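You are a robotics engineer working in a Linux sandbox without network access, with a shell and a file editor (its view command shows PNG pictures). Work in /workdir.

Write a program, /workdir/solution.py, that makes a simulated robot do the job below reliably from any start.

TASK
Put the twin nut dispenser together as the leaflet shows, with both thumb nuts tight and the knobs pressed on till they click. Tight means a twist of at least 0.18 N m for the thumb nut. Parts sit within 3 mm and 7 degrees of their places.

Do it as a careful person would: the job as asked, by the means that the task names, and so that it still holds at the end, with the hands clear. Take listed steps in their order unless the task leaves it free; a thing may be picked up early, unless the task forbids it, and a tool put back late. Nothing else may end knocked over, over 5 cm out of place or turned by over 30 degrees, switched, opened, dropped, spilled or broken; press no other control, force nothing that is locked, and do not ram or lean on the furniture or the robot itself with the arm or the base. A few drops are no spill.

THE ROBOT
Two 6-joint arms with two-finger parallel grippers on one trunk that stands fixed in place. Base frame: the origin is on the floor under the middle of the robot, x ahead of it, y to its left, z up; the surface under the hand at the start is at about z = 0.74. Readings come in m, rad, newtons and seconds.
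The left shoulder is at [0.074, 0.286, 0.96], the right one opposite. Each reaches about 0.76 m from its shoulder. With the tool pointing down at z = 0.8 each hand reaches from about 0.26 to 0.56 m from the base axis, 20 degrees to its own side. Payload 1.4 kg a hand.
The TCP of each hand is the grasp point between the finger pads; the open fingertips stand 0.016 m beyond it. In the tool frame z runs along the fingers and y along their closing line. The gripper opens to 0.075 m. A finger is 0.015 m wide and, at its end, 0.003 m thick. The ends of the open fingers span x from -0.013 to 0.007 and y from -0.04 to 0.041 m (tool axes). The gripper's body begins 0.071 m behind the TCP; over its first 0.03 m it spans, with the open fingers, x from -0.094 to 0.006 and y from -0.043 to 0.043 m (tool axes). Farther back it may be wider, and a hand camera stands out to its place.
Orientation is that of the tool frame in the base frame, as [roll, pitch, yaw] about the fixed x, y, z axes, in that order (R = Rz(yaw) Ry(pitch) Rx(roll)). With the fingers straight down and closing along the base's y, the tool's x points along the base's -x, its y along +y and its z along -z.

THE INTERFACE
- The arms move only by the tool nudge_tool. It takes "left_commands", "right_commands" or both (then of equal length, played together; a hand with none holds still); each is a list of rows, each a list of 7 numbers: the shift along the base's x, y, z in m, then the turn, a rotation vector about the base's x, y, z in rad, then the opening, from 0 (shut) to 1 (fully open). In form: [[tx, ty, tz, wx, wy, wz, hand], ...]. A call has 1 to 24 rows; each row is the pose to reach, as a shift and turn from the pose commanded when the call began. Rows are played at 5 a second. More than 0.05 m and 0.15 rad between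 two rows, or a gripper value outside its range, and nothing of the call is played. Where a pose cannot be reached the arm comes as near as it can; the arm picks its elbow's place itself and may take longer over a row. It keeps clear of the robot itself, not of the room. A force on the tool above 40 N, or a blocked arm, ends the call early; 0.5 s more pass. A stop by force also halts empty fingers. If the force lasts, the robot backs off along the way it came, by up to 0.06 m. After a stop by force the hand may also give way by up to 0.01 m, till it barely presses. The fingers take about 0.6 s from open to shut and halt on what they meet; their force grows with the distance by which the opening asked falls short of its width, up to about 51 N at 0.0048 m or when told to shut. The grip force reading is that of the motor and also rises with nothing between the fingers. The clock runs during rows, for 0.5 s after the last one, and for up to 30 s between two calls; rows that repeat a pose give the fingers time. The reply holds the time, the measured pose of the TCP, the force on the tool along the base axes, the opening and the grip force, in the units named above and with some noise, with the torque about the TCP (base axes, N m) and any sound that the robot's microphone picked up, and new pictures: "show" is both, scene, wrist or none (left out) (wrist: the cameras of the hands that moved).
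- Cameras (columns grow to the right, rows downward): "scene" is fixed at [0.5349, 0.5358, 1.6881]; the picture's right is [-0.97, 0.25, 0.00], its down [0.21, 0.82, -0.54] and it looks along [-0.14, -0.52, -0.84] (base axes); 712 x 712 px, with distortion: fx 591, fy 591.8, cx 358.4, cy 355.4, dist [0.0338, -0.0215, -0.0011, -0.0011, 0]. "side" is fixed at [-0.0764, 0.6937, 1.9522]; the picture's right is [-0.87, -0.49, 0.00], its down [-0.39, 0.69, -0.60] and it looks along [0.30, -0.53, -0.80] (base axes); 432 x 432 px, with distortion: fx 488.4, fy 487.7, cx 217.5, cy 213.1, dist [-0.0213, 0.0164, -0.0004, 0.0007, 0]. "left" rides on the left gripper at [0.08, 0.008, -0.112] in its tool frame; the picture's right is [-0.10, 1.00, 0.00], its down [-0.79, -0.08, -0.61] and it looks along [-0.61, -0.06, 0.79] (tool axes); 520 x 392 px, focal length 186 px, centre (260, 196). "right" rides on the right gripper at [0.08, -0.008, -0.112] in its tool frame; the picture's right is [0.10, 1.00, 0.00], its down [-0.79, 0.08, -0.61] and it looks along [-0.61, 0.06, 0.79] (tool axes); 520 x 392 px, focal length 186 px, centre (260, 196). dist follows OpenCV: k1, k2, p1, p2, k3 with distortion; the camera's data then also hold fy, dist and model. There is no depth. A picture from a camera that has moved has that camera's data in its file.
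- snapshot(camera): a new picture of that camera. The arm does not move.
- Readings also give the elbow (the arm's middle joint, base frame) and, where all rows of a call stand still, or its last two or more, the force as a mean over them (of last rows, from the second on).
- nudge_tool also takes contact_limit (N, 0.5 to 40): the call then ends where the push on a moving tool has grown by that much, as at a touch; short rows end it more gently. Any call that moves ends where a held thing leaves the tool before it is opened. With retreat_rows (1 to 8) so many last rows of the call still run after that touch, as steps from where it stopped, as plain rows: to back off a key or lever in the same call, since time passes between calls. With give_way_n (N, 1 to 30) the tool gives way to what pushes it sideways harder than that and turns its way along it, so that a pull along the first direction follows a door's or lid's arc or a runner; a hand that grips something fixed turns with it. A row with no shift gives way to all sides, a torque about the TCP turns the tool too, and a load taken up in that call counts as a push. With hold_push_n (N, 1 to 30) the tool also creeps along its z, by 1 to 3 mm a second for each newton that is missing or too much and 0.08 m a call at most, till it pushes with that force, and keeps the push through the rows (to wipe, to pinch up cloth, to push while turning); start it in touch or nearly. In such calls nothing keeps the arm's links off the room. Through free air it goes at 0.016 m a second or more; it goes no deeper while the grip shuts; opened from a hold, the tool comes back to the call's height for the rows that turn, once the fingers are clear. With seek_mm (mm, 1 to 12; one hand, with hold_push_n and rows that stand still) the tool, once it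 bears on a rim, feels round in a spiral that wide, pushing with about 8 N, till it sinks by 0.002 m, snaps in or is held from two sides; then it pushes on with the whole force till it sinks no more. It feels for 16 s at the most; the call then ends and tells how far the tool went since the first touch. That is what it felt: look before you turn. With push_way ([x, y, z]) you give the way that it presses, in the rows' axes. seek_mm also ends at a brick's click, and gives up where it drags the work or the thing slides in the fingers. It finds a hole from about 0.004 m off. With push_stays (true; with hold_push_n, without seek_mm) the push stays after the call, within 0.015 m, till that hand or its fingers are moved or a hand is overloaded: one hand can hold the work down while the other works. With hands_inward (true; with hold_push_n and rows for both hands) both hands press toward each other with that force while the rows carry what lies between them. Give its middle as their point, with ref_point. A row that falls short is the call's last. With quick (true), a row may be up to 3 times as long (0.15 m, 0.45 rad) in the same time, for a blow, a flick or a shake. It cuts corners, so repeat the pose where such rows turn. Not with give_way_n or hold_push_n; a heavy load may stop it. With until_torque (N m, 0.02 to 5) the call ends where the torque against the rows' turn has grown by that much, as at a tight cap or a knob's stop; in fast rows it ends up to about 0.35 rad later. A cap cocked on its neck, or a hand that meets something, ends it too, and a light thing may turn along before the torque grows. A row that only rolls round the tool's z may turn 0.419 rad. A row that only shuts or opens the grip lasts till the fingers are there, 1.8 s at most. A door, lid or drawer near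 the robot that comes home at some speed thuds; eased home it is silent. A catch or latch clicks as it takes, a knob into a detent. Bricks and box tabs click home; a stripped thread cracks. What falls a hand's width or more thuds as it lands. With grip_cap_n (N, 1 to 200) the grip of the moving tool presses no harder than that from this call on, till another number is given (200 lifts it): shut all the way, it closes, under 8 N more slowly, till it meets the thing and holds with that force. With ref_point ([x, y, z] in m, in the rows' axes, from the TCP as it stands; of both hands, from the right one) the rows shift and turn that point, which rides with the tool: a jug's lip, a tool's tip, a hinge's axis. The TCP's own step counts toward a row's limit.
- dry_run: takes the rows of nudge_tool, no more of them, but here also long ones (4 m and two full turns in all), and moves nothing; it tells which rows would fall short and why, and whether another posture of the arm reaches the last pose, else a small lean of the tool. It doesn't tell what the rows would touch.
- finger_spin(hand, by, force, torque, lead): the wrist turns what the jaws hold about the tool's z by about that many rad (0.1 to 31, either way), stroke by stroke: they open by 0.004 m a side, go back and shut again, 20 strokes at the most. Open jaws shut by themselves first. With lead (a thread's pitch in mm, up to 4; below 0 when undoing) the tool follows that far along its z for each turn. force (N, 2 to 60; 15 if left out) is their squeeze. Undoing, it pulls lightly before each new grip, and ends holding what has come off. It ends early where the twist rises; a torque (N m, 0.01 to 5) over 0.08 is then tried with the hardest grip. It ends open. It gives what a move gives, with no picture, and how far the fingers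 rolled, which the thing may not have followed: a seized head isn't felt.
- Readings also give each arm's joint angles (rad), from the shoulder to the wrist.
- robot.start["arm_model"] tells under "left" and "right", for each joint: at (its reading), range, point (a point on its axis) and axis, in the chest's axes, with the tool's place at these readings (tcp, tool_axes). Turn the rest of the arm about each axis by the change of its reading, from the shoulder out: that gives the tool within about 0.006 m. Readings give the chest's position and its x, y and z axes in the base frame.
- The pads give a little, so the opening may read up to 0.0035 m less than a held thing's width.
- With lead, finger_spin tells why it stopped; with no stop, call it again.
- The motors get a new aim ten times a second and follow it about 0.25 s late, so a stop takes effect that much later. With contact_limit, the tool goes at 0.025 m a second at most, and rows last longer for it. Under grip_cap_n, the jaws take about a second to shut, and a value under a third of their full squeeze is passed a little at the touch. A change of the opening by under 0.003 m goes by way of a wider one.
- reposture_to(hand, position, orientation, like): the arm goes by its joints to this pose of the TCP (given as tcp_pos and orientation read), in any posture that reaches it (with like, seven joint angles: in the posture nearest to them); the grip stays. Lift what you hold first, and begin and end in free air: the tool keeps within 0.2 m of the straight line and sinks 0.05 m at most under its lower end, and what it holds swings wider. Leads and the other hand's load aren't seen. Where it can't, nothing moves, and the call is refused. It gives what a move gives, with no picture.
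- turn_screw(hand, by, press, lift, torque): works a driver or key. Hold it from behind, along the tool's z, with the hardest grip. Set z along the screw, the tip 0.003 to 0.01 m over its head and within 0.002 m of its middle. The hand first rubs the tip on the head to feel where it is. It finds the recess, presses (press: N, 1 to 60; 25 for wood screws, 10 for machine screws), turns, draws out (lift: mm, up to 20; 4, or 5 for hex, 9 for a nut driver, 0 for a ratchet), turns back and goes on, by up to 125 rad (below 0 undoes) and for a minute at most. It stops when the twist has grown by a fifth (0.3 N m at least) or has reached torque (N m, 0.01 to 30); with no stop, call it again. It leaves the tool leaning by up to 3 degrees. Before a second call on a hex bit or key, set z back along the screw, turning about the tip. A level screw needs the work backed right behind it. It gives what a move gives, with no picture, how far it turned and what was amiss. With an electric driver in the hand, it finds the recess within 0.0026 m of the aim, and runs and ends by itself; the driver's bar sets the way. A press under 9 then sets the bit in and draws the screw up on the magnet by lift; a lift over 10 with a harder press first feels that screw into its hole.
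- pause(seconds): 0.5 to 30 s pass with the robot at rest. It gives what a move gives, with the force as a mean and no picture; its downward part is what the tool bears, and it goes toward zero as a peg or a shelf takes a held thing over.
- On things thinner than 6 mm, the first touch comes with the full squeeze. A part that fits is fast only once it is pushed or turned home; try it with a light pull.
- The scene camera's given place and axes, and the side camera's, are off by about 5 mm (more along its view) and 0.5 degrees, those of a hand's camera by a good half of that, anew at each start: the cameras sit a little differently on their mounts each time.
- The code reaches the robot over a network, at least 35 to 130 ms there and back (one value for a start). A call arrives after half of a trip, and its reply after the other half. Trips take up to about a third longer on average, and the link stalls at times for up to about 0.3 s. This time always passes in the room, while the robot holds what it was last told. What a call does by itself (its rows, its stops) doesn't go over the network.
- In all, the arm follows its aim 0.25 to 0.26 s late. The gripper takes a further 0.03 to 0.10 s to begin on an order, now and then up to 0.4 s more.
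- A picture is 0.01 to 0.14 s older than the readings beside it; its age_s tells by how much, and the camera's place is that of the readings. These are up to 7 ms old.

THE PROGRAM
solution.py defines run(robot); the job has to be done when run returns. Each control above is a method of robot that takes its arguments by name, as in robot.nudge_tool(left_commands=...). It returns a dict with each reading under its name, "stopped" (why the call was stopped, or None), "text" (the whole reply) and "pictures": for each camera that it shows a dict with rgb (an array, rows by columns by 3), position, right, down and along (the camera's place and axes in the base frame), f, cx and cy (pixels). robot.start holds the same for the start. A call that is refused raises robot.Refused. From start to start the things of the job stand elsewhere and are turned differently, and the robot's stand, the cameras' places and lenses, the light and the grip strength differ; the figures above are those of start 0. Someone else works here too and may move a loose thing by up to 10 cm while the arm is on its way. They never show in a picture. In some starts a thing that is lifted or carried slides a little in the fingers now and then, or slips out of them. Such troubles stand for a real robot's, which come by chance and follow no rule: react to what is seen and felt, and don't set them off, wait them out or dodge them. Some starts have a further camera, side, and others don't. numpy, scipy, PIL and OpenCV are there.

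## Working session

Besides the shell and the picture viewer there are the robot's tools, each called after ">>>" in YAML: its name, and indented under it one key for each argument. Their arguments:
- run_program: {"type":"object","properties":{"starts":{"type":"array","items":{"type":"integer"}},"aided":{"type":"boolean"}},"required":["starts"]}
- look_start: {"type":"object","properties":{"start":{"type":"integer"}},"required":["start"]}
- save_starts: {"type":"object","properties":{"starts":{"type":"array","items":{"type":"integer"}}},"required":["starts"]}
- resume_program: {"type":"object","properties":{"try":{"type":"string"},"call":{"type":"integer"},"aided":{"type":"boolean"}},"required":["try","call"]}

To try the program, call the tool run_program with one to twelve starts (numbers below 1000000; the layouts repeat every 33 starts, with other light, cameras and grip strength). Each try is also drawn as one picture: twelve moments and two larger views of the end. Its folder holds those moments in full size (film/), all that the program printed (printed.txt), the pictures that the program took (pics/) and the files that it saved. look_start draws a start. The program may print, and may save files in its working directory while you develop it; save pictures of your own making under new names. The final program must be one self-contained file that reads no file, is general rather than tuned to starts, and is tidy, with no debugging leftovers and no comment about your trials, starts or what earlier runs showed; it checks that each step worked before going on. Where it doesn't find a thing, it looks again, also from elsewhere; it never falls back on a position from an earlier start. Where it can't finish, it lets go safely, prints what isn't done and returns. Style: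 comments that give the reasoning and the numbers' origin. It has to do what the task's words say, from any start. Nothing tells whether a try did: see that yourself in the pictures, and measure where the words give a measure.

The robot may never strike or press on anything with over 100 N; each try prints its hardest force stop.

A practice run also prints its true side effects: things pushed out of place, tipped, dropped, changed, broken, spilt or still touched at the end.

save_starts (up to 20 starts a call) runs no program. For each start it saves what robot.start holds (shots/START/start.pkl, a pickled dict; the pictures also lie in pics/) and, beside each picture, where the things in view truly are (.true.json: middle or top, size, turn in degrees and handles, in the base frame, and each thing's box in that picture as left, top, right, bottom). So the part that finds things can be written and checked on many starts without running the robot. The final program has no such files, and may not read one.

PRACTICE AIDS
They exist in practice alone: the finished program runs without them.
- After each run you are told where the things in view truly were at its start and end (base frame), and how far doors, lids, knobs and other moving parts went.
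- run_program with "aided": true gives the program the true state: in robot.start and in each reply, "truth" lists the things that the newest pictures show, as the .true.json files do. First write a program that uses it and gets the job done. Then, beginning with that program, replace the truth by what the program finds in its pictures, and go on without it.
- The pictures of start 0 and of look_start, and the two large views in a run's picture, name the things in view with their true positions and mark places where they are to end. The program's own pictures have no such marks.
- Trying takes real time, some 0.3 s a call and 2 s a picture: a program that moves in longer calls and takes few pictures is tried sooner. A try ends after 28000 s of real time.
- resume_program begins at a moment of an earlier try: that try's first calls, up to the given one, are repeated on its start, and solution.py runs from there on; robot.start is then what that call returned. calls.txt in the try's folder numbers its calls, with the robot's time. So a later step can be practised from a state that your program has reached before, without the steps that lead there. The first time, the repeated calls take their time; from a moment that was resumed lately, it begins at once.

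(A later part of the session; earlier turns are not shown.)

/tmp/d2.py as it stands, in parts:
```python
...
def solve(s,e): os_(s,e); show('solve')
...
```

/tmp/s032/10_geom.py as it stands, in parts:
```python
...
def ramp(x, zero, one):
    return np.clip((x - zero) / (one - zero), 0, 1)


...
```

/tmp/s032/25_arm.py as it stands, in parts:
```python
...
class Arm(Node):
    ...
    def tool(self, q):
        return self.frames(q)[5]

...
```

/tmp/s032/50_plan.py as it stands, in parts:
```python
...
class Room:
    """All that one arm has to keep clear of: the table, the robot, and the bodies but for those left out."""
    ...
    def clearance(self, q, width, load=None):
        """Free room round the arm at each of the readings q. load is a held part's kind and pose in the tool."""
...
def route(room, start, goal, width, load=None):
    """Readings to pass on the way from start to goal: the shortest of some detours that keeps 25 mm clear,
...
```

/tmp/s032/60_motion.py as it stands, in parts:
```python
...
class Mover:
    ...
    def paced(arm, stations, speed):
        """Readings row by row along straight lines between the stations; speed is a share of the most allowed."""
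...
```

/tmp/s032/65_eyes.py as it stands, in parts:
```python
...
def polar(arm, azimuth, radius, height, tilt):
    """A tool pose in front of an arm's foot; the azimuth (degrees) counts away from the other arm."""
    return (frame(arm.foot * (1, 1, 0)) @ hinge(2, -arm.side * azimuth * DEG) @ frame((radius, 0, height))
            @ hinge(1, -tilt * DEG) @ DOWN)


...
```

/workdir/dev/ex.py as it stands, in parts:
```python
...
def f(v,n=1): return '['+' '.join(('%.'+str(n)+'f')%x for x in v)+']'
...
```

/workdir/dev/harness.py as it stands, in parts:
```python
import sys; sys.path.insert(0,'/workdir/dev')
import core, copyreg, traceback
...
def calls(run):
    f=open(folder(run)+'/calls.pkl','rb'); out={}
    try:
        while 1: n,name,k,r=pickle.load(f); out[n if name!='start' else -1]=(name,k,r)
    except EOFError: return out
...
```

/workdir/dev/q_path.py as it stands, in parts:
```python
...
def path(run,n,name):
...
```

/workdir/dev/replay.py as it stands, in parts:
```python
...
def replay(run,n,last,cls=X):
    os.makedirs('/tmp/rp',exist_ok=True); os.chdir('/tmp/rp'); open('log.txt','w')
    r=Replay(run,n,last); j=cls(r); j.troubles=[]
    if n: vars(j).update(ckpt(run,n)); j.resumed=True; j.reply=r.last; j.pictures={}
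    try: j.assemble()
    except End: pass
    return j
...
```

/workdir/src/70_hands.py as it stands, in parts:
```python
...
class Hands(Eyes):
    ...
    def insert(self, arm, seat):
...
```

>>> run_program:
  starts: [231,200,201,202,206,207,208,211,212,215,216,217]
  aided: true

```text
start 231: the program ran to its end; ended at 552 s after 267 calls; force stops 1, the hardest at 40 N; side effects: none; picture: runs/039_start231/film.png
truly, at the start (base frame, m): dispenser stand middle [0.503, -0.05, 0.795], turned -90.0 degrees; bridge plate middle [0.352, 0.053, 0.745], turned -76.0 degrees; catch cup middle [0.571, 0.201, 0.761], turned 22.0 degrees; wheel housing middle [0.323, 0.237, 0.771], turned -164.0 degrees; paddle wheel middle [0.468, 0.261, 0.758], turned -100.0 degrees; hopper middle [0.578, 0.295, 0.794], turned 157.0 degrees; red hopper lid middle [0.43, 0.375, 0.754], turned 30.0 degrees; red price ticket middle [0.574, -0.439, 0.769], turned -95.0 degrees; catch cup middle [0.272, -0.442, 0.761], turned -170.0 degrees; wheel housing middle [0.458, -0.24, 0.771], turned 22.0 degrees; paddle wheel middle [0.485, -0.34, 0.758], turned -117.0 degrees; hopper middle [0.421, -0.564, 0.794], turned 69.0 degrees; green hopper lid middle [0.396, -0.452, 0.754], turned 27.0 degrees; green price ticket middle [0.581, -0.353, 0.769], turned -95.0 degrees; thumb nut middle [0.343, 0.319, 0.748], turned -62.0 degrees; wheel knob middle [0.605, 0.097, 0.749], turned 66.0 degrees
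truly, at the end (base frame, m): dispenser stand middle [0.516, -0.04, 0.795], turned -86.0 degrees; bridge plate middle [0.527, -0.039, 0.833], turned -86.0 degrees; catch cup middle [0.525, 0.007, 0.777], turned -63.0 degrees; wheel housing middle [0.323, 0.237, 0.771], turned -164.0 degrees; paddle wheel middle [0.468, 0.261, 0.758], turned -100.0 degrees; hopper middle [0.578, 0.295, 0.794], turned 157.0 degrees; red hopper lid middle [0.43, 0.375, 0.754], turned 30.0 degrees; red price ticket middle [0.574, -0.439, 0.769], turned -95.0 degrees; catch cup middle [0.53, -0.088, 0.777], turned -61.0 degrees; wheel housing middle [0.347, 0.057, 0.771], turned 60.0 degrees; paddle wheel middle [0.485, -0.34, 0.758], turned -117.0 degrees; hopper middle [0.421, -0.564, 0.794], turned 69.0 degrees; green hopper lid middle [0.396, -0.452, 0.754], turned 27.0 degrees; green price ticket middle [0.581, -0.353, 0.769], turned -95.0 degrees; thumb nut middle [0.343, 0.319, 0.748], turned -62.0 degrees; wheel knob middle [0.605, 0.097, 0.749], turned 66.0 degrees
FAILED stopped in row 1 (right hand): the held thing left the tool; the commanded pose is now the measured one | placed 4 | t 552 wall 831 cpu 70 MB 268 | ['129 the thumb nut lies otherwise than it seemed', '142 the fingers do not get round the thumb nut', '154 stopped in row 1 (right hand): the held thing left the tool;', '167 stopped in row 1 (right hand): the held thing left the tool;', '189 the fingers do not get round the thumb nut', '204 stopped in row 1 (right hand): the force on the tool passed ', '218 stopped in row 1 (right hand): the held thing left the tool;', '232 stopped in row 1 (right hand): the held thing left the tool;', '245 stopped in row 1 (right hand): the held thing left the tool;', '258 stopped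 in row 1 (right hand): the held thing left the tool;']

start 200: the program ran to its end; ended at 1086 s after 520 calls; force stops 0; side effects: none; picture: runs/039_start200/film.png
truly, at the start (base frame, m): dispenser stand middle [0.527, -0.013, 0.795], turned -91.0 degrees; bridge plate middle [0.408, 0.004, 0.745], turned -84.0 degrees; catch cup middle [0.441, 0.298, 0.761], turned -168.0 degrees; wheel housing middle [0.362, 0.382, 0.771], turned -127.0 degrees; paddle wheel middle [0.411, 0.205, 0.758], turned -90.0 degrees; hopper middle [0.655, 0.329, 0.794], turned 118.0 degrees; red hopper lid middle [0.577, 0.2, 0.754], turned -166.0 degrees; red price ticket middle [0.629, -0.37, 0.769], turned -84.0 degrees; catch cup middle [0.556, -0.529, 0.761], turned 25.0 degrees; wheel housing middle [0.515, -0.22, 0.771], turned 160.0 degrees; paddle wheel middle [0.368, -0.249, 0.758], turned -79.0 degrees; hopper middle [0.416, -0.407, 0.794], turned 4.0 degrees; green hopper lid middle [0.354, -0.515, 0.754], turned 166.0 degrees; green price ticket middle [0.62, -0.284, 0.769], turned -84.0 degrees; thumb nut middle [0.309, 0.042, 0.748], turned 31.0 degrees; wheel knob middle [0.294, 0.188, 0.749], turned -89.0 degrees
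truly, at the end (base frame, m): dispenser stand middle [0.527, -0.013, 0.795], turned -91.0 degrees; bridge plate middle [0.539, -0.014, 0.833], turned -91.0 degrees; catch cup middle [0.539, 0.035, 0.777], turned 146.0 degrees; wheel housing middle [0.541, 0.035, 0.846], turned -91.0 degrees; paddle wheel middle [0.533, 0.034, 0.864], turned -91.0 degrees; hopper middle [0.542, 0.035, 0.924], turned 89.0 degrees; red hopper lid middle [0.542, 0.035, 0.984], turned -91.0 degrees; red price ticket middle [0.483, 0.037, 0.777], turned -92.0 degrees; catch cup middle [0.538, -0.06, 0.777], turned 97.0 degrees; wheel housing middle [0.538, -0.062, 0.846], turned 89.0 degrees; paddle wheel middle [0.53, -0.062, 0.864], turned -91.0 degrees; hopper middle [0.538, -0.063, 0.924], turned 90.0 degrees; green hopper lid middle [0.538, -0.063, 0.984], turned -91.0 degrees; green price ticket middle [0.48, -0.059, 0.777], turned -92.0 degrees; thumb nut middle [0.541, 0.105, 0.846], turned 28.0 degrees; wheel knob middle [0.499, -0.061, 0.864], turned -91.0 degrees
DONE | placed 17 | t 1086 wall 1983 cpu 122 MB 298 | []

start 201: the program ran to its end; ended at 947 s after 437 calls; force stops 0; side effects: none; picture: runs/039_start201/film.png
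truly, at the start (base frame, m): dispenser stand middle [0.49, -0.037, 0.795], turned -83.0 degrees; bridge plate middle [0.365, -0.022, 0.745], turned -91.0 degrees; catch cup middle [0.527, 0.223, 0.761], turned 146.0 degrees; wheel housing middle [0.375, 0.284, 0.771], turned 157.0 degrees; paddle wheel middle [0.397, 0.182, 0.758], turned -100.0 degrees; hopper middle [0.634, 0.258, 0.794], turned -55.0 degrees; red hopper lid middle [0.515, 0.458, 0.754], turned -165.0 degrees; red price ticket middle [0.652, -0.396, 0.769], turned -90.0 degrees; catch cup middle [0.351, -0.365, 0.761], turned -166.0 degrees; wheel housing middle [0.427, -0.237, 0.771], turned 104.0 degrees; paddle wheel middle [0.521, -0.351, 0.758], turned -91.0 degrees; hopper middle [0.551, -0.508, 0.794], turned -19.0 degrees; green hopper lid middle [0.424, -0.489, 0.754], turned -38.0 degrees; green price ticket middle [0.652, -0.31, 0.769], turned -90.0 degrees; thumb nut middle [0.603, -0.073, 0.748], turned 6.0 degrees; wheel knob middle [0.418, 0.448, 0.749], turned -53.0 degrees
truly, at the end (base frame, m): dispenser stand middle [0.49, -0.037, 0.795], turned -83.0 degrees; bridge plate middle [0.501, -0.037, 0.833], turned -84.0 degrees; catch cup middle [0.497, 0.012, 0.777], turned 123.0 degrees; wheel housing middle [0.496, 0.012, 0.846], turned 96.0 degrees; paddle wheel middle [0.487, 0.011, 0.864], turned -83.0 degrees; hopper middle [0.497, 0.012, 0.924], turned -84.0 degrees; red hopper lid middle [0.497, 0.013, 0.984], turned 96.0 degrees; red price ticket middle [0.439, 0.006, 0.777], turned -83.0 degrees; catch cup middle [0.506, -0.084, 0.777], turned -131.0 degrees; wheel housing middle [0.507, -0.084, 0.846], turned 96.0 degrees; paddle wheel middle [0.499, -0.085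, 0.864], turned -84.0 degrees; hopper middle [0.508, -0.084, 0.924], turned 96.0 degrees; green hopper lid middle [0.508, -0.084, 0.984], turned -84.0 degrees; green price ticket middle [0.451, -0.089, 0.777], turned -83.0 degrees; thumb nut middle [0.488, 0.082, 0.846], turned -61.0 degrees; wheel knob middle [0.467, -0.088, 0.864], turned -83.0 degrees
DONE | placed 17 | t 947 wall 1731 cpu 108 MB 244 | ['135 the arm fell short']

start 202: the program ran to its end; ended at 1104 s after 509 calls; force stops 0; side effects: none; picture: runs/039_start202/film.png
truly, at the start (base frame, m): dispenser stand middle [0.554, 0.062, 0.795], turned -114.0 degrees; bridge plate middle [0.386, 0.112, 0.745], turned 95.0 degrees; catch cup middle [0.532, 0.279, 0.761], turned 180.0 degrees; wheel housing middle [0.395, 0.295, 0.771], turned -84.0 degrees; paddle wheel middle [0.494, 0.362, 0.758], turned -109.0 degrees; hopper middle [0.602, 0.434, 0.794], turned -84.0 degrees; red hopper lid middle [0.401, 0.527, 0.754], turned 132.0 degrees; red price ticket middle [0.624, -0.236, 0.769], turned -101.0 degrees; catch cup middle [0.509, -0.175, 0.761], turned 159.0 degrees; wheel housing middle [0.694, -0.449, 0.771], turned 155.0 degrees; paddle wheel middle [0.478, -0.281, 0.758], turned -119.0 degrees; hopper middle [0.606, -0.335, 0.794], turned -91.0 degrees; green hopper lid middle [0.553, -0.447, 0.754], turned -116.0 degrees; green price ticket middle [0.641, -0.151, 0.769], turned -101.0 degrees; thumb nut middle [0.376, 0.387, 0.748], turned 0.0 degrees; wheel knob middle [0.637, 0.279, 0.749], turned 147.0 degrees
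truly, at the end (base frame, m): dispenser stand middle [0.554, 0.062, 0.795], turned -114.0 degrees; bridge plate middle [0.564, 0.056, 0.833], turned 66.0 degrees; catch cup middle [0.584, 0.102, 0.777], turned 155.0 degrees; wheel housing middle [0.584, 0.1, 0.846], turned -113.0 degrees; paddle wheel middle [0.577, 0.103, 0.864], turned -112.0 degrees; hopper middle [0.584, 0.1, 0.924], turned -113.0 degrees; red hopper lid middle [0.585, 0.101, 0.984], turned 67.0 degrees; red price ticket middle [0.532, 0.124, 0.777], turned -114.0 degrees; catch cup middle [0.546, 0.014, 0.777], turned -165.0 degrees; wheel housing middle [0.545, 0.012, 0.846], turned -113.0 degrees; paddle wheel middle [0.536, 0.016, 0.864], turned -113.0 degrees; hopper middle [0.545, 0.012, 0.924], turned -113.0 degrees; green hopper lid middle [0.545, 0.013, 0.984], turned -113.0 degrees; green price ticket middle [0.493, 0.037, 0.777], turned -114.0 degrees; thumb nut middle [0.612, 0.165, 0.846], turned -70.0 degrees; wheel knob middle [0.507, 0.028, 0.864], turned 67.0 degrees
DONE | placed 17 | t 1104 wall 2079 cpu 118 MB 252 | ['308 the paddle wheel lies otherwise than it seemed']

start 206: the program ran to its end; ended at 1125 s after 535 calls; force stops 0; side effects: none; picture: runs/039_start206/film.png
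truly, at the start (base frame, m): dispenser stand middle [0.595, -0.039, 0.795], turned -82.0 degrees; bridge plate middle [0.416, -0.049, 0.745], turned -96.0 degrees; catch cup middle [0.613, 0.339, 0.761], turned -11.0 degrees; wheel housing middle [0.619, 0.226, 0.771], turned 2.0 degrees; paddle wheel middle [0.559, 0.147, 0.758], turned -92.0 degrees; hopper middle [0.447, 0.457, 0.794], turned -28.0 degrees; red hopper lid middle [0.396, 0.191, 0.754], turned 1.0 degrees; red price ticket middle [0.667, -0.39, 0.769], turned -69.0 degrees; catch cup middle [0.45, -0.285, 0.761], turned -101.0 degrees; wheel housing middle [0.585, -0.488, 0.771], turned -128.0 degrees; paddle wheel middle [0.537, -0.335, 0.758], turned -79.0 degrees; hopper middle [0.468, -0.552, 0.794], turned 84.0 degrees; green hopper lid middle [0.416, -0.387, 0.754], turned 127.0 degrees; green price ticket middle [0.636, -0.309, 0.769], turned -69.0 degrees; thumb nut middle [0.645, 0.153, 0.748], turned 70.0 degrees; wheel knob middle [0.384, 0.268, 0.749], turned -144.0 degrees
truly, at the end (base frame, m): dispenser stand middle [0.595, -0.038, 0.795], turned -82.0 degrees; bridge plate middle [0.606, -0.037, 0.833], turned -83.0 degrees; catch cup middle [0.599, 0.011, 0.777], turned -65.0 degrees; wheel housing middle [0.6, 0.01, 0.846], turned -81.0 degrees; paddle wheel middle [0.593, 0.008, 0.864], turned -81.0 degrees; hopper middle [0.599, 0.01, 0.924], turned -80.0 degrees; red hopper lid middle [0.599, 0.011, 0.984], turned -80.0 degrees; red price ticket middle [0.546, 0.003, 0.777], turned -82.0 degrees; catch cup middle [0.614, -0.084, 0.777], turned -94.0 degrees; wheel housing middle [0.613, -0.085, 0.846], turned -82.0 degrees; paddle wheel middle [0.604, -0.086, 0.864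], turned -83.0 degrees; hopper middle [0.613, -0.085, 0.924], turned 98.0 degrees; green hopper lid middle [0.613, -0.085, 0.984], turned 98.0 degrees; green price ticket middle [0.554, -0.093, 0.777], turned -82.0 degrees; wheel knob middle [0.572, -0.09, 0.864], turned 97.0 degrees; thumb nut middle [0.622, -0.154, 0.846], turned 21.0 degrees
DONE | placed 17 | t 1125 wall 2015 cpu 114 MB 244 | []

start 207: the program ran to its end; ended at 991 s after 441 calls; force stops 0; side effects: none; picture: runs/039_start207/film.png
truly, at the start (base frame, m): dispenser stand middle [0.465, 0.039, 0.795], turned -85.0 degrees; bridge plate middle [0.311, 0.102, 0.745], turned -81.0 degrees; catch cup middle [0.446, 0.387, 0.761], turned 88.0 degrees; wheel housing middle [0.575, 0.447, 0.771], turned 12.0 degrees; paddle wheel middle [0.345, 0.347, 0.758], turned -92.0 degrees; hopper middle [0.539, 0.302, 0.794], turned 120.0 degrees; red hopper lid middle [0.393, 0.515, 0.754], turned -6.0 degrees; red price ticket middle [0.629, -0.316, 0.769], turned -69.0 degrees; catch cup middle [0.258, -0.22, 0.761], turned 164.0 degrees; wheel housing middle [0.34, -0.358, 0.771], turned -140.0 degrees; paddle wheel middle [0.42, -0.255, 0.758], turned -96.0 degrees; hopper middle [0.518, -0.428, 0.794], turned -55.0 degrees; green hopper lid middle [0.311, -0.112, 0.754], turned -70.0 degrees; green price ticket middle [0.598, -0.236, 0.769], turned -69.0 degrees; thumb nut middle [0.266, 0.345, 0.748], turned -47.0 degrees; wheel knob middle [0.451, 0.279, 0.749], turned 30.0 degrees
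truly, at the end (base frame, m): dispenser stand middle [0.466, 0.039, 0.795], turned -85.0 degrees; bridge plate middle [0.477, 0.041, 0.833], turned -85.0 degrees; catch cup middle [0.472, 0.087, 0.777], turned 49.0 degrees; wheel housing middle [0.473, 0.089, 0.846], turned -85.0 degrees; paddle wheel middle [0.464, 0.088, 0.864], turned -85.0 degrees; hopper middle [0.473, 0.089, 0.924], turned 95.0 degrees; red hopper lid middle [0.473, 0.09, 0.984], turned -86.0 degrees; red price ticket middle [0.417, 0.083, 0.777], turned -85.0 degrees; catch cup middle [0.482, -0.008, 0.777], turned 140.0 degrees; wheel housing middle [0.482, -0.007, 0.846], turned -85.0 degrees; hopper middle [0.481, -0.007, 0.924], turned -84.0 degrees; green hopper lid middle [0.481, -0.007, 0.984], turned -84.0 degrees; green price ticket middle [0.425, -0.012, 0.777], turned -85.0 degrees; thumb nut middle [0.467, 0.157, 0.846], turned 178.0 degrees; wheel knob middle [0.442, -0.011, 0.864], turned -86.0 degrees; thumb nut middle [0.487, -0.078, 0.846], turned 136.0 degrees
DONE | placed 17 | t 991 wall 1779 cpu 120 MB 243 | []

start 208: the program ran to its end; ended at 950 s after 438 calls; force stops 0; side effects: none; picture: runs/039_start208/film.png
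truly, at the start (base frame, m): dispenser stand middle [0.487, -0.041, 0.795], turned -89.0 degrees; bridge plate middle [0.343, 0.017, 0.745], turned -99.0 degrees; catch cup middle [0.634, 0.336, 0.761], turned 101.0 degrees; wheel housing middle [0.363, 0.295, 0.771], turned -165.0 degrees; paddle wheel middle [0.509, 0.193, 0.758], turned -74.0 degrees; hopper middle [0.585, 0.449, 0.794], turned -34.0 degrees; red hopper lid middle [0.618, 0.223, 0.754], turned 8.0 degrees; red price ticket middle [0.634, -0.398, 0.769], turned -82.0 degrees; catch cup middle [0.412, -0.39, 0.761], turned -151.0 degrees; wheel housing middle [0.539, -0.248, 0.771], turned -148.0 degrees; paddle wheel middle [0.337, -0.244, 0.758], turned -105.0 degrees; hopper middle [0.504, -0.543, 0.794], turned -82.0 degrees; green hopper lid middle [0.401, -0.494, 0.754], turned 138.0 degrees; green price ticket middle [0.622, -0.313, 0.769], turned -82.0 degrees; thumb nut middle [0.288, 0.348, 0.748], turned 67.0 degrees; wheel knob middle [0.586, 0.08, 0.749], turned 29.0 degrees
truly, at the end (base frame, m): dispenser stand middle [0.486, -0.041, 0.795], turned -89.0 degrees; bridge plate middle [0.497, -0.04, 0.833], turned -89.0 degrees; catch cup middle [0.498, 0.009, 0.777], turned 9.0 degrees; wheel housing middle [0.497, 0.008, 0.846], turned -89.0 degrees; paddle wheel middle [0.49, 0.008, 0.864], turned -90.0 degrees; hopper middle [0.497, 0.009, 0.924], turned -89.0 degrees; red hopper lid middle [0.497, 0.008, 0.984], turned -89.0 degrees; red price ticket middle [0.438, 0.006, 0.777], turned -89.0 degrees; catch cup middle [0.499, -0.088, 0.777], turned -104.0 degrees; wheel housing middle [0.499, -0.088, 0.846], turned -89.0 degrees; paddle wheel middle [0.492, -0.089,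 0.864], turned -89.0 degrees; hopper middle [0.499, -0.088, 0.924], turned -89.0 degrees; green hopper lid middle [0.498, -0.087, 0.984], turned 91.0 degrees; green price ticket middle [0.442, -0.089, 0.777], turned -89.0 degrees; wheel knob middle [0.459, 0.008, 0.864], turned -90.0 degrees; thumb nut middle [0.5, -0.158, 0.846], turned 145.0 degrees
DONE | placed 17 | t 950 wall 1723 cpu 116 MB 269 | []

start 211: the program ran to its end; ended at 1059 s after 505 calls; force stops 0; side effects: none; picture: runs/039_start211/film.png
truly, at the start (base frame, m): dispenser stand middle [0.495, 0.1, 0.795], turned -90.0 degrees; bridge plate middle [0.357, -0.01, 0.745], turned 106.0 degrees; catch cup middle [0.664, 0.444, 0.761], turned -12.0 degrees; wheel housing middle [0.371, 0.31, 0.771], turned 152.0 degrees; paddle wheel middle [0.537, 0.351, 0.758], turned -107.0 degrees; hopper middle [0.506, 0.583, 0.794], turned -91.0 degrees; red hopper lid middle [0.325, 0.465, 0.754], turned -104.0 degrees; red price ticket middle [0.594, -0.236, 0.769], turned -89.0 degrees; catch cup middle [0.398, -0.198, 0.761], turned -111.0 degrees; wheel housing middle [0.388, -0.282, 0.771], turned -104.0 degrees; paddle wheel middle [0.503, -0.123, 0.758], turned -92.0 degrees; hopper middle [0.448, -0.404, 0.794], turned 143.0 degrees; green hopper lid middle [0.682, -0.34, 0.754], turned -46.0 degrees; green price ticket middle [0.592, -0.15, 0.769], turned -89.0 degrees; thumb nut middle [0.311, 0.159, 0.748], turned -177.0 degrees; wheel knob middle [0.419, 0.462, 0.749], turned -42.0 degrees
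truly, at the end (base frame, m): dispenser stand middle [0.495, 0.1, 0.795], turned -91.0 degrees; bridge plate middle [0.507, 0.1, 0.833], turned 90.0 degrees; catch cup middle [0.507, 0.147, 0.777], turned -13.0 degrees; wheel housing middle [0.507, 0.148, 0.846], turned 89.0 degrees; paddle wheel middle [0.498, 0.148, 0.864], turned -90.0 degrees; hopper middle [0.506, 0.148, 0.924], turned -91.0 degrees; red hopper lid middle [0.506, 0.147, 0.984], turned -91.0 degrees; red price ticket middle [0.447, 0.149, 0.777], turned -91.0 degrees; catch cup middle [0.507, 0.052, 0.777], turned -97.0 degrees; wheel housing middle [0.507, 0.052, 0.846], turned -91.0 degrees; paddle wheel middle [0.5, 0.053, 0.864], turned -91.0 degrees; hopper middle [0.507, 0.052, 0.924], turned 89.0 degrees; green hopper lid middle [0.508, 0.053, 0.984], turned -91.0 degrees; green price ticket middle [0.449, 0.053, 0.777], turned -91.0 degrees; thumb nut middle [0.507, 0.218, 0.846], turned 159.0 degrees; wheel knob middle [0.468, 0.053, 0.864], turned -91.0 degrees
DONE | placed 17 | t 1059 wall 1873 cpu 126 MB 256 | ['251 stopped in row 6 (right hand): the held thing left the tool;', '409 the fingers are empty', '444 stopped in row 5 (right hand): the held thing left the tool;']

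start 212: the program ran to its end; ended at 1032 s after 480 calls; force stops 0; side effects: none; picture: runs/039_start212/film.png
truly, at the start (base frame, m): dispenser stand middle [0.491, -0.091, 0.795], turned -90.0 degrees; bridge plate middle [0.341, -0.041, 0.745], turned -82.0 degrees; catch cup middle [0.364, 0.27, 0.761], turned 21.0 degrees; wheel housing middle [0.522, 0.145, 0.771], turned 111.0 degrees; paddle wheel middle [0.497, 0.263, 0.758], turned -96.0 degrees; hopper middle [0.717, 0.287, 0.794], turned 122.0 degrees; red hopper lid middle [0.519, 0.446, 0.754], turned -135.0 degrees; red price ticket middle [0.583, -0.44, 0.769], turned -88.0 degrees; catch cup middle [0.361, -0.261, 0.761], turned -23.0 degrees; wheel housing middle [0.396, -0.568, 0.771], turned -107.0 degrees; paddle wheel middle [0.489, -0.304, 0.758], turned -68.0 degrees; hopper middle [0.488, -0.473, 0.794], turned 14.0 degrees; green hopper lid middle [0.332, -0.396, 0.754], turned 50.0 degrees; green price ticket middle [0.579, -0.354, 0.769], turned -88.0 degrees; thumb nut middle [0.418, 0.183, 0.748], turned 18.0 degrees; wheel knob middle [0.382, 0.132, 0.749], turned -165.0 degrees
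truly, at the end (base frame, m): dispenser stand middle [0.492, -0.091, 0.795], turned -90.0 degrees; bridge plate middle [0.502, -0.09, 0.833], turned -90.0 degrees; catch cup middle [0.504, -0.044, 0.777], turned -42.0 degrees; wheel housing middle [0.503, -0.042, 0.846], turned 89.0 degrees; paddle wheel middle [0.494, -0.041, 0.864], turned -91.0 degrees; hopper middle [0.504, -0.041, 0.924], turned 89.0 degrees; red hopper lid middle [0.504, -0.041, 0.984], turned -91.0 degrees; red price ticket middle [0.446, -0.042, 0.777], turned -90.0 degrees; catch cup middle [0.503, -0.139, 0.777], turned -24.0 degrees; wheel housing middle [0.503, -0.139, 0.846], turned -89.0 degrees; paddle wheel middle [0.494, -0.139, 0.864], turned -90.0 degrees; hopper middle [0.502, -0.139, 0.924], turned 91.0 degrees; green hopper lid middle [0.502, -0.139, 0.984], turned 91.0 degrees; green price ticket middle [0.443, -0.138, 0.777], turned -90.0 degrees; thumb nut middle [0.504, 0.027, 0.846], turned -36.0 degrees; wheel knob middle [0.462, -0.04, 0.864], turned 89.0 degrees
DONE | placed 17 | t 1032 wall 1862 cpu 123 MB 319 | []

start 215: the program ran to its end; ended at 1099 s after 501 calls; force stops 0; side effects: none; picture: runs/039_start215/film.png
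truly, at the start (base frame, m): dispenser stand middle [0.58, 0.032, 0.795], turned 74.0 degrees; bridge plate middle [0.431, 0.031, 0.745], turned -97.0 degrees; catch cup middle [0.698, 0.342, 0.761], turned -81.0 degrees; wheel housing middle [0.394, 0.336, 0.771], turned 151.0 degrees; paddle wheel middle [0.523, 0.306, 0.758], turned -96.0 degrees; hopper middle [0.528, 0.431, 0.794], turned -87.0 degrees; red hopper lid middle [0.411, 0.479, 0.754], turned 175.0 degrees; red price ticket middle [0.632, -0.285, 0.769], turned -83.0 degrees; catch cup middle [0.497, -0.202, 0.761], turned 33.0 degrees; wheel housing middle [0.394, -0.246, 0.771], turned 166.0 degrees; paddle wheel middle [0.534, -0.278, 0.758], turned -96.0 degrees; hopper middle [0.692, -0.401, 0.794], turned 27.0 degrees; green hopper lid middle [0.396, -0.423, 0.754], turned -131.0 degrees; green price ticket middle [0.622, -0.2, 0.769], turned -83.0 degrees; thumb nut middle [0.649, 0.212, 0.748], turned -80.0 degrees; wheel knob middle [0.674, 0.552, 0.749], turned 67.0 degrees
truly, at the end (base frame, m): dispenser stand middle [0.466, 0.098, 0.795], turned -88.0 degrees; bridge plate middle [0.477, 0.098, 0.833], turned 92.0 degrees; catch cup middle [0.48, 0.05, 0.777], turned 116.0 degrees; wheel housing middle [0.476, 0.146, 0.846], turned 92.0 degrees; paddle wheel middle [0.466, 0.146, 0.864], turned -88.0 degrees; hopper middle [0.476, 0.147, 0.924], turned -88.0 degrees; red hopper lid middle [0.476, 0.147, 0.984], turned 92.0 degrees; red price ticket middle [0.418, 0.145, 0.777], turned -88.0 degrees; catch cup middle [0.476, 0.146, 0.777], turned -99.0 degrees; wheel housing middle [0.479, 0.05, 0.846], turned 93.0 degrees; paddle wheel middle [0.471, 0.049, 0.864], turned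 -87.0 degrees; hopper middle [0.479, 0.05, 0.924], turned 93.0 degrees; green hopper lid middle [0.479, 0.05, 0.984], turned -87.0 degrees; green price ticket middle [0.42, 0.049, 0.777], turned -88.0 degrees; thumb nut middle [0.482, -0.019, 0.846], turned 65.0 degrees; wheel knob middle [0.439, 0.048, 0.864], turned 93.0 degrees
DONE | placed 17 | t 1099 wall 2045 cpu 121 MB 265 | ['263 stopped in row 4 (left hand): the held thing left the tool; ']

start 216: the program ran to its end; ended at 1335 s after 585 calls; force stops 0; side effects: none; picture: runs/039_start216/film.png
truly, at the start (base frame, m): dispenser stand middle [0.425, 0.01, 0.795], turned -68.0 degrees; bridge plate middle [0.267, 0.012, 0.745], turned -89.0 degrees; catch cup middle [0.234, 0.325, 0.761], turned 132.0 degrees; wheel housing middle [0.271, 0.234, 0.771], turned -39.0 degrees; paddle wheel middle [0.352, 0.338, 0.758], turned -101.0 degrees; hopper middle [0.502, 0.395, 0.794], turned -81.0 degrees; red hopper lid middle [0.471, 0.259, 0.754], turned -56.0 degrees; red price ticket middle [0.498, -0.352, 0.769], turned -115.0 degrees; catch cup middle [0.23, -0.213, 0.761], turned -131.0 degrees; wheel housing middle [0.227, -0.328, 0.771], turned 50.0 degrees; paddle wheel middle [0.399, -0.215, 0.758], turned -55.0 degrees; hopper middle [0.436, -0.46, 0.794], turned 171.0 degrees; green hopper lid middle [0.316, -0.445, 0.754], turned -38.0 degrees; green price ticket middle [0.535, -0.274, 0.769], turned -115.0 degrees; thumb nut middle [0.199, 0.172, 0.748], turned 115.0 degrees; wheel knob middle [0.434, 0.41, 0.749], turned -169.0 degrees
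truly, at the end (base frame, m): dispenser stand middle [0.425, 0.01, 0.795], turned -68.0 degrees; bridge plate middle [0.435, 0.014, 0.833], turned -67.0 degrees; catch cup middle [0.417, 0.057, 0.777], turned 5.0 degrees; wheel housing middle [0.416, 0.058, 0.846], turned 113.0 degrees; paddle wheel middle [0.409, 0.055, 0.864], turned -67.0 degrees; hopper middle [0.375, -0.48, 0.768], turned -138.0 degrees; red hopper lid middle [0.503, -0.719, 0.754], turned 117.0 degrees; red price ticket middle [0.365, 0.037, 0.777], turned -68.0 degrees; catch cup middle [0.453, -0.029, 0.777], turned -79.0 degrees; wheel housing middle [0.453, -0.03, 0.846], turned -67.0 degrees; paddle wheel middle [0.447, -0.032, 0.864], turned -67.0 degrees; hopper middle [0.515, -0.165, 0.807], turned 106.0 degrees; green hopper lid middle [0.534, -0.229, 0.758], turned 140.0 degrees; green price ticket middle [0.402, -0.052, 0.777], turned -68.0 degrees; thumb nut middle [0.481, -0.095, 0.846], turned 12.0 degrees; wheel knob middle [0.38, 0.043, 0.864], turned 113.0 degrees
While clearing up: stopped in row 20 (right hand): the held thing left the tool; the commanded pose is now the measured one.
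DONE | placed 17 | t 1335 wall 2509 cpu 257 MB 291 | ['46 something has been moved', '58 something has been moved']

start 217: the program ran to its end; ended at 1117 s after 488 calls; force stops 0; side effects: none; picture: runs/039_start217/film.png
truly, at the start (base frame, m): dispenser stand middle [0.522, 0.27, 0.795], turned -82.0 degrees; bridge plate middle [0.399, 0.326, 0.745], turned -91.0 degrees; catch cup middle [0.426, 0.737, 0.761], turned 79.0 degrees; wheel housing middle [0.314, 0.349, 0.771], turned 176.0 degrees; paddle wheel middle [0.519, 0.595, 0.758], turned -87.0 degrees; hopper middle [0.345, 0.581, 0.794], turned 38.0 degrees; red hopper lid middle [0.69, 0.666, 0.754], turned 42.0 degrees; red price ticket middle [0.584, -0.024, 0.769], turned -69.0 degrees; catch cup middle [0.297, 0.147, 0.761], turned -86.0 degrees; wheel housing middle [0.669, -0.089, 0.771], turned 160.0 degrees; paddle wheel middle [0.328, 0.041, 0.758], turned -77.0 degrees; hopper middle [0.537, -0.145, 0.794], turned 134.0 degrees; green hopper lid middle [0.357, -0.057, 0.754], turned -47.0 degrees; green price ticket middle [0.554, 0.056, 0.769], turned -69.0 degrees; thumb nut middle [0.459, 0.526, 0.748], turned -26.0 degrees; wheel knob middle [0.323, 0.476, 0.749], turned -163.0 degrees
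truly, at the end (base frame, m): dispenser stand middle [0.522, 0.27, 0.795], turned -82.0 degrees; bridge plate middle [0.533, 0.271, 0.833], turned -82.0 degrees; catch cup middle [0.54, 0.223, 0.777], turned 27.0 degrees; wheel housing middle [0.527, 0.318, 0.846], turned 99.0 degrees; paddle wheel middle [0.532, 0.222, 0.864], turned -81.0 degrees; hopper middle [0.527, 0.318, 0.924], turned -81.0 degrees; red hopper lid middle [0.526, 0.317, 0.984], turned -81.0 degrees; red price ticket middle [0.47, 0.312, 0.777], turned -82.0 degrees; catch cup middle [0.528, 0.319, 0.777], turned -47.0 degrees; wheel housing middle [0.54, 0.224, 0.846], turned -81.0 degrees; paddle wheel middle [0.519, 0.318, 0.864], turned -82.0 degrees; hopper middle [0.54, 0.223, 0.924], turned -81.0 degrees; green hopper lid middle [0.54, 0.223, 0.984], turned 99.0 degrees; green price ticket middle [0.483, 0.217, 0.777], turned -82.0 degrees; thumb nut middle [0.517, 0.389, 0.846], turned -105.0 degrees; wheel knob middle [0.501, 0.218, 0.864], turned 99.0 degrees
DONE | placed 17 | t 1117 wall 2036 cpu 151 MB 251 | []
```

```bash
cd /workdir/runs; grep -n "" 039_start231/log.txt | sed -n '/thumb nut call/,$p' | cut -c1-190 | head -90
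```

```text
50:== thumb nut call 58 t 136.2 cpu 37
51:  pick thumb nut right tilt 24 w 24.6 at [0.578 -0.222 0.748] trust 0.83
52:    59 look nut 0.86  
53:    61 steer 1 from 8.5 [-1.6 -1.6 -1.8 0.2 -0.4 0.1]
54:    64 look nut 1.00  
55:    width 25.2 in hand [3.0 0.1 0.8 -0.1 0.9 0.0]
56:    65 look nut 0.98 stand 0.96 off [3.9 1.1 25.2 -1.8 -0.0 -0.4] 
57:    68 steer 2 from 5.9 [0.6 1.7 10.3 0.0 0.6 -1.2]
58:    69 look nut 0.95 stand 0.96 off [0.0 1.9 10.8 0.1 0.5 -1.1] 
59:    70 RUB from [0.5 0.5 5.8 -0.5 0.5 -1.2] rounds 1 True [-1.1 -0.3 0.5 -1.0 0.5 -0.9]
60:    71 enter True [-1.1 -0.3 0.5 -1.0 0.5 -0.9]
61:    72 look nut 0.93 stand 0.95 off [0.3 -0.0 0.6 0.0 -0.1 -0.6] 
62:    sink True [0.3 -0.0 0.6 0.0 -0.1 -0.6] 
63:    leave
64:    74 look nut 1.00 off [0.5 0.3 0.1 0.4 0.2 -0.3] 
65:== screw call 74 t 163.5 cpu 42
66:  sweep right 6 210.0
67:    75 look nut 1.00  
68:    119 look stand 0.96  e-t(abs) [-8.5 1.7 1.8]
69:    twists 0.03 | 0.07 | 0.05 | 0.07 | 0.04 | 0.02 | 0.04 | 0.08 | 0.05 | 0.05 0.08 0.07 0.07 0.04 | 0.09 0.11 0.47
70:    nut [118.2 0.6 97.9] 
71:== thumb nut call 119 t 288.5 cpu 43
72:  set aside housing
73:  pick housing right tilt 12 w 48.0 at [0.450 -0.239 0.772] trust 0.96
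74:    120 look housing 0.94  e-t(abs) [-8.3 0.9 0.5]
75:    124 look housing 0.96  e-t [0.6 1.4 -0.4] tilt 0
76:    width 47.8 in hand [2.6 -0.0 1.5 0.2 0.7 0.2]
77:  put down [0.340 0.060 0.740]
78:    125 look housing 1.00  e-t [-2.0 0.1 -0.6] tilt 0
79:    128 look housing 1.00  e-t(abs) [-8.4 1.8 0.6]
80:== thumb nut call 128 t 310.1 cpu 49
81:  pick thumb nut right tilt 36 w 24.6 at [0.442 -0.221 0.748] trust 0.46
82:    129 look nut 0.67  
83:  TROUBLE 129 the thumb nut lies otherwise than it seemed
84:== thumb nut call 129 t 314.7 cpu 50
85:  pick thumb nut right tilt 42 w 24.6 at [0.449 -0.180 0.748] trust 0.51
86:    130 look nut 0.72  
87:    132 steer 1 from 4.0 [1.2 -0.7 -1.0 0.1 0.7 0.0]
88:    136 steer 3 from 8.2 [-2.9 -6.7 -4.2 0.9 -1.1 -0.3]
89:    141 steer 3 from 7.8 [-4.1 -6.4 -3.8 1.3 0.5 -0.6]
90:  TROUBLE 142 the fingers do not get round the thumb nut
91:    148 regain
92:== thumb nut call 148 t 341.9 cpu 52
93:  pick thumb nut right tilt 36 w 24.6 at [0.447 -0.176 0.748] trust 0.57
94:    149 look nut 0.59  
95:    151 steer 1 from 3.9 [0.5 0.2 0.7 0.0 -0.4 0.3]
96:  STOP 153 stopped in row 1 (right hand): the held thing left the tool; the commanded pose is now the measured one
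97:  TROUBLE 154 stopped in row 1 (right hand): the held thing left the tool; the commanded pose is now the measured one
98:    162 regain
99:== thumb nut call 162 t 367.4 cpu 54
100:  pick thumb nut right tilt 48 w 24.6 at [0.445 -0.182 0.748] trust 0.58
101:    163 look nut 0.57  
102:  STOP 166 stopped in row 1 (right hand): the held thing left the tool; the commanded pose is now the measured one
103:  TROUBLE 167 stopped in row 1 (right hand): the held thing left the tool; the commanded pose is now the measured one
104:    175 regain
105:== thumb nut call 175 t 391.9 cpu 56
106:  pick thumb nut right tilt 42 w 24.6 at [0.445 -0.182 0.748] trust 0.58
107:    176 look nut 0.74  
108:    181 steer 3 from 10.3 [-1.3 -8.3 -2.8 2.1 0.3 -0.7]
109:    184 steer 2 from 3.9 [1.7 1.3 2.4 -0.4 -0.0 0.5]
110:    188 steer 3 from 9.4 [-3.0 -7.6 -2.5 1.3 0.5 -0.3]
111:  TROUBLE 189 the fingers do not get round the thumb nut
112:    195 regain
113:== thumb nut call 195 t 421.2 cpu 57
114:  rake thumb nut [0.452 -0.172 0.748]
115:  raked False
116:  pick thumb nut right tilt 36 w 24.6 at [0.452 -0.172 0.748] trust 0.58
117:    196 look nut -1.00  
118:    198 steer 1 from 6.1 [1.1 -0.0 0.8 -0.8 -0.7 0.3]
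119:    202 steer 3 from 5.4 [-3.6 -2.4 -2.7 0.4 -0.5 0.1]
120:  STOP 203 stopped in row 1 (right hand): the force on the tool passed its limit at 40 N (the readings are from after the stop); the commanded pose is now the measured one
121:  TROUBLE 204 stopped in row 1 (right hand): the force on the tool passed its limit at 40 N (the readings are from after the stop); the commanded pose is now the measured one
122:    212 regain
123:== thumb nut call 212 t 450.1 cpu 60
124:  rake thumb nut [0.452 -0.172 0.748]
125:  raked False
126:  pick thumb nut right tilt 48 w 24.6 at [0.452 -0.172 0.748] trust 0.58
127:    213 look nut -1.00  
128:    216 steer 1 from 3.4 [-1.1 -0.8 0.0 1.0 0.6 -0.5]
129:  STOP 217 stopped in row 1 (right hand): the held thing left the tool; the commanded pose is now the measured one
130:  TROUBLE 218 stopped in row 1 (right hand): the held thing left the tool; the commanded pose is now the measured one
131:    226 regain
132:== thumb nut call 226 t 476.3 cpu 63
133:  rake thumb nut [0.452 -0.172 0.748]
134:  raked False
135:  pick thumb nut right tilt 54 w 24.6 at [0.452 -0.172 0.748] trust 0.58
136:    227 look nut -1.00  
137:    230 steer 1 from 3.5 [-0.9 0.1 0.2 0.7 0.6 -0.4]
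138:  STOP 231 stopped in row 1 (right hand): the held thing left the tool; the commanded pose is now the measured one
139:  TROUBLE 232 stopped in row 1 (right hand): the held thing left the tool; the commanded pose is now the measured one
```

```bash
cd /workdir/runs; grep -v "  end " 039_start216/log.txt | tail -42 | cut -c1-170; tail -12 039_start216/calls.txt | cut -c1-200
```

```text
    sink True [0.9 -0.1 0.3 0.9 -0.1 0.0] 
    leave
    533 look lid 0.99 off [-0.2 0.3 -0.1 0.7 -0.3 0.3] e-t [-0.4 0.0 0.1] tilt 0
== red ticket call 533 t 1242.5 cpu 244
  pick green ticket right tilt 42 w 54.0 at [0.522 -0.288 0.769] trust 0.40
    534 look ticket 1.00  e-t [0.9 -2.7 -0.2] tilt 0
    538 look ticket 0.98  e-t [1.0 -0.7 0.5] tilt 0
    width 53.6 in hand [2.7 -0.1 -0.2 -0.2 -1.2 -0.4]
    539 look ticket 0.97 stand 0.96 off [1.7 -2.8 28.1 -1.1 -0.3 0.3] e-t [-0.0 0.3 0.1] tilt 1
    541 steer 1 from 4.0 [-0.2 1.1 13.9 0.1 -0.1 0.5]
    542 look ticket 0.98 stand 0.94 off [0.3 2.0 14.2 0.4 0.0 0.4] e-t [-0.5 1.0 0.2] tilt 0
    543 steer 1 from 1.0 [-0.4 2.4 14.2 0.6 0.3 0.1]
    544 enter True [-0.2 -0.1 6.2 -0.3 0.1 0.0]
    545 look ticket 0.97 stand 0.94 off [0.1 0.3 -0.5 -1.1 -0.0 0.3] e-t [-0.8 -0.1 -0.5] tilt 0
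    sink True [0.1 0.3 -0.5 -1.1 -0.0 0.3] 
    leave
    547 look ticket 0.98 off [0.6 0.3 0.1 -0.6 -0.3 0.6] e-t [-0.4 -0.3 0.1] tilt 0
== red ticket call 547 t 1269.0 cpu 249
  pick red ticket right tilt 42 w 54.0 at [0.485 -0.366 0.769] trust 0.77
    548 look ticket 1.00  e-t [0.8 -2.8 -0.0] tilt 0
    552 steer 2 from 2.8 [1.5 -0.4 -0.7 -0.2 0.7 -0.0]
    554 look ticket 0.94  e-t [1.5 -2.5 0.3] tilt 0
    width 53.6 in hand [-5.5 -0.1 1.8 -0.0 -2.9 -0.0]
    555 look ticket 0.95 stand 0.92 off [0.2 -1.7 27.3 -1.1 -0.1 -0.0] e-t [-0.5 1.1 0.3] tilt 1
    558 steer 2 from 6.2 [-1.4 2.5 15.9 0.3 -0.0 -0.0]
    559 look ticket 0.98 stand 0.87 off [-1.0 3.5 16.4 0.7 0.0 -0.1] e-t [-1.3 1.1 0.4] tilt 0
    561 steer 2 from 2.7 [-0.7 1.5 14.4 0.2 0.8 -1.5]
    562 RUB from [-0.3 0.8 7.5 -0.2 0.5 -1.5] rounds 4 False [2.2 1.5 6.5 -0.2 -0.1 -1.1]
    566 enter False [2.2 1.5 6.5 -0.2 -0.1 -1.1]
    567 look ticket 0.94 stand 0.92 off [1.4 -0.9 18.2 -0.3 -0.1 -1.0] e-t [-0.6 1.0 0.2] tilt 1
    569 look ticket 0.98 stand 0.92 off [-0.1 -0.1 16.6 -0.1 -0.2 -0.2] e-t [-0.7 0.1 1.6] tilt 1
    570 steer 1 from 3.0 [-0.8 0.6 12.9 -0.0 0.0 -0.6]
    571 RUB from [-0.3 -0.6 7.8 -0.4 -0.2 -0.6] rounds 2 True [-2.2 -1.1 5.8 -0.5 -0.1 -0.3]
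    573 enter True [-2.2 -1.1 5.8 -0.5 -0.1 -0.3]
    574 look ticket 0.94 stand 0.87 off [-0.5 -0.4 -0.4 -1.9 -0.2 0.3] e-t [-0.2 0.0 -0.4] tilt 1
    sink True [-0.5 -0.4 -0.4 -1.9 -0.2 0.3] 
    leave
    576 look ticket 0.99 off [-0.9 -0.3 0.2 0.4 -0.0 0.2] e-t [-1.4 -0.4 0.2] tilt 0
DONE
  STOP 577 stopped in row 20 (right hand): the held thing left the tool; the commanded pose is now the measured one
  HEARD 577 thud, thud, thud
    584 regain
574 1317.3 s nudge_tool
575 1319.2 s nudge_tool
576 1320.8 s nudge_tool
577 1327.3 s nudge_tool
578 1328.3 s pause
579 1329.2 s nudge_tool
580 1330.3 s nudge_tool
581 1331.5 s nudge_tool
582 1332.6 s nudge_tool
583 1333.8 s nudge_tool
584 1334.9 s nudge_tool
585 1335.0 s snapshot
```

```bash
cd /workdir/runs; head -12 039_start231/log.txt | cut -c1-260; cd ../dev; cat pv.py; ls ../runs/039_start231/ | head -40 | tr '\n' ' '
```

```text
    1 scene LOST ['cup']
  inspect [0.495 -0.048 0.797] 0.55
  inspect [0.442 -0.221 0.748] 0.55
survey stan:98 leaf:94 plat:97 lid:98 lid:95 hous:97 hous:99 whee:94 whee:94 hopp:93 hopp:89 rack:97 cup:92 cup:96 knob:99 knob:98 nut:98 nut:60 table [ 0.245  0.825 -1.1    0.55 ]
== cup call 10 t 39.0 cpu 21
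  pick cup right tilt 18 w 54.0 at [0.263 -0.443 0.761] trust 0.92
    11 look cup 0.97  e-t(abs) [-9.1 -0.7 -0.1]
    13 steer 1 from 5.1 [0.8 0.2 -0.8 -0.3 0.0 -0.0]
    16 look cup 0.95  e-t [2.0 -1.6 0.8] tilt 0
    width 52.9 in hand [-0.4 -0.6 -1.6 0.8 -0.2 0.1]
    17 look cup 0.94 stand 0.88 off [-2.5 0.8 26.7 -1.0 -0.0 0.3] e-t [-0.7 0.4 -1.5] tilt 1
    19 steer 1 from 4.2 [-0.8 3.0 13.2 0.4 -0.1 0.3]
from harness import *
ims=[]; cols=int(sys.argv[1])
for a in sys.argv[2:]:
    run,ns=a.split(':')
    for n in ns.split(','):
        cam='scene' if n.endswith('s') else None; n=int(n.rstrip('s')); F=[]
        while not F: F=[f for f in sorted(glob.glob(folder(run)+'/v%03d_*.jpg'%n)) if ('scene' in f)==bool(cam) and 'side' not in f]; n+=1
        im=cv2.imread(F[0])[...,::-1]; ims.append(cv2.resize(im,(560,422) if not cam else (422,422),interpolation=cv2.INTER_AREA))
grid(ims,cols)
calls.pkl calls.txt ck_105.5_0.5124_0.2285_043.pkl ck_136.2_0.2322_0.5134_058.pkl ck_163.5_0.2314_0.4955_074.pkl ck_288.5_0.2298_0.5077_119.pkl ck_310.1_0.2296_0.3367_128.pkl ck_314.7_0.2296_0.4480_129.pkl ck_341.9_0.2295_0.2323_148.pkl ck_367.4_0.2297_0.2309_162.pkl ck_39.0_0.2349_0.3316_010.pkl ck_391.9_0.2298_0.2321_175.pkl ck_421.2_0.2298_0.2359_195.pkl ck_450.1_0.2299_0.2310_212.pkl ck_476.3_0.2300_0.2313_226.pkl ck_502.3_0.2300_0.2319_240.pkl ck_526.8_0.2301_0.2309_253.pkl ck_70.1_0.2345_0.5001_025.pkl film film.png log.txt looks.pkl pics printed.txt solution.py v000_left.jpg v000_right.jpg v000_scene.jpg v000_side.jpg v001_scene.jpg v002_side.jpg v003_left.jpg v003_right.jpg v004_left.jpg v004_right.jpg v005_left.jpg v005_right.jpg v006_left.jpg v006_right.jpg v007_left.jpg 
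```

```bash
cd /workdir/dev; cat > /tmp/d6.py <<'EOF'
import sys; sys.path.insert(0,'/workdir/dev')
from replay import *
j=replay('039_216',547,576); w=j.world; a=w.arms['right']
room=Room(w,a); goal=a.solve(polar(a,*PARK))[0]
st,lack=route(room,a.q,goal,a.width); print('lack',lack,f(a.q,2),[f(s,2) for s in st])
P=j.paced(a,[a.q,*st],1-0.6*ramp(lack,.003,.012))
for q,c in zip(P,room.clearance(P,a.width)): print(f(q,2),f(a.tool(q)[:3,3],3),'%.3f'%c)
C=calls('039_216'); print(C[577][2]['text'][:900])
EOF
SRC=/workdir/snap/038 python3 /tmp/d6.py
```

```text
lack 0 [0.94 0.43 2.02 0.12 1.91 0.44] ['[0.96 0.28 2.00 0.30 1.92 0.46]', '[-0.49 -0.32 1.71 1.48 1.62 0.09]', '[-0.49 -0.20 1.71 1.48 1.62 0.09]']
[0.95 0.38 2.01 0.18 1.91 0.45] [0.325 0.009 0.844] 0.012
[0.96 0.29 2.00 0.29 1.92 0.46] [0.315 0.005 0.876] 0.030
[0.89 0.25 1.98 0.36 1.91 0.44] [0.331 -0.020 0.889] 0.034
[0.81 0.22 1.97 0.42 1.89 0.42] [0.347 -0.048 0.901] 0.028
[0.72 0.18 1.95 0.49 1.87 0.40] [0.360 -0.078 0.913] 0.029
[0.64 0.15 1.93 0.56 1.85 0.38] [0.370 -0.109 0.926] 0.030
[0.56 0.11 1.92 0.63 1.84 0.36] [0.376 -0.140 0.938] 0.033
[0.47 0.08 1.90 0.70 1.82 0.34] [0.379 -0.173 0.951] 0.045
[0.38 0.04 1.88 0.77 1.80 0.31] [0.378 -0.205 0.963] 0.072
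[0.29 0.00 1.86 0.84 1.78 0.29] [0.374 -0.237 0.976] 0.121
[0.20 -0.03 1.85 0.92 1.77 0.27] [0.365 -0.268 0.989] 0.139
[0.11 -0.07 1.83 0.99 1.75 0.24] [0.352 -0.298 1.001] 0.142
[0.01 -0.11 1.81 1.07 1.73 0.22] [0.336 -0.325 1.014] 0.145
[-0.08 -0.15 1.79 1.15 1.71 0.19] [0.317 -0.349 1.026] 0.148
[-0.18 -0.19 1.77 1.23 1.69 0.17] [0.295 -0.370 1.038] 0.153
[-0.28 -0.23 1.75 1.30 1.67 0.14] [0.271 -0.387 1.049] 0.156
[-0.37 -0.27 1.73 1.38 1.65 0.12] [0.246 -0.399 1.060] 0.146
[-0.47 -0.31 1.71 1.46 1.63 0.10] [0.220 -0.408 1.070] 0.137
[-0.49 -0.25 1.71 1.48 1.62 0.09] [0.220 -0.413 1.059] 0.132
[-0.49 -0.20 1.71 1.48 1.62 0.09] [0.224 -0.415 1.050] 0.130
time_s: 1327.3
left_tcp_pos: [0.2253, 0.4161, 1.0499]
left_orientation: [3.129, 0.119, -2.534]
left_wrist_force: [0.0, 0.8, 0.3]
left_moment: [0.03, 0.03, 0.0]
left_width: 0.0254
left_grasp_force: 0.1
left_joint angles: [-0.604, -0.169, 0.0, 1.684, 1.508, 1.583, 0.005]
left_elbow: [0.0403, 0.2861, 1.2199]
right_tcp_pos: [0.2368, -0.3993, 1.047]
right_orientation: [-3.103, 0.14, 2.564]
right_wrist_force: [-0.8, -0.2, 0.6]
right_moment: [-0.03, 0.01, 0.0]
right_width: 0.0655
right_grasp_force: 0.1
right_joint angles: [-0.49, -0.185, 0.0, 1.709, 1.482, 1.621, 0.087]
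right_elbow: [0.0349, -0.2871, 1.2199]
right joints allow a turn about the tool's z of: [2.094, -2.269]
chest position: [0.0001, -0.0, 0.9602]
chest axes: [[1.0, 0.0, 0.0], [0.0, 1.0, 0.0], [0.0, 0.0, 1.0]]
heard: thud, thud, thud
stopped in row 20 (right hand): the held thing left the tool; the commanded pose is now the measure
```

```bash
cd /workdir/dev; python3 - <<'EOF'
import cv2,numpy as np
a=cv2.imread('/workdir/runs/039_start216/v576_scene.jpg'); b=cv2.imread('/workdir/runs/039_start216/v576_right.jpg'); c=cv2.imread('/workdir/runs/039_start216/v585_scene.jpg')
print(a.shape)
a=cv2.resize(a[200:700,250:750],(627,627)); c=cv2.resize(c[100:800,150:850],(627,627))
cv2.imwrite('/workdir/v/a.png',np.hstack([a,b,c]))
EOF
```

```text
(926, 926, 3)
```

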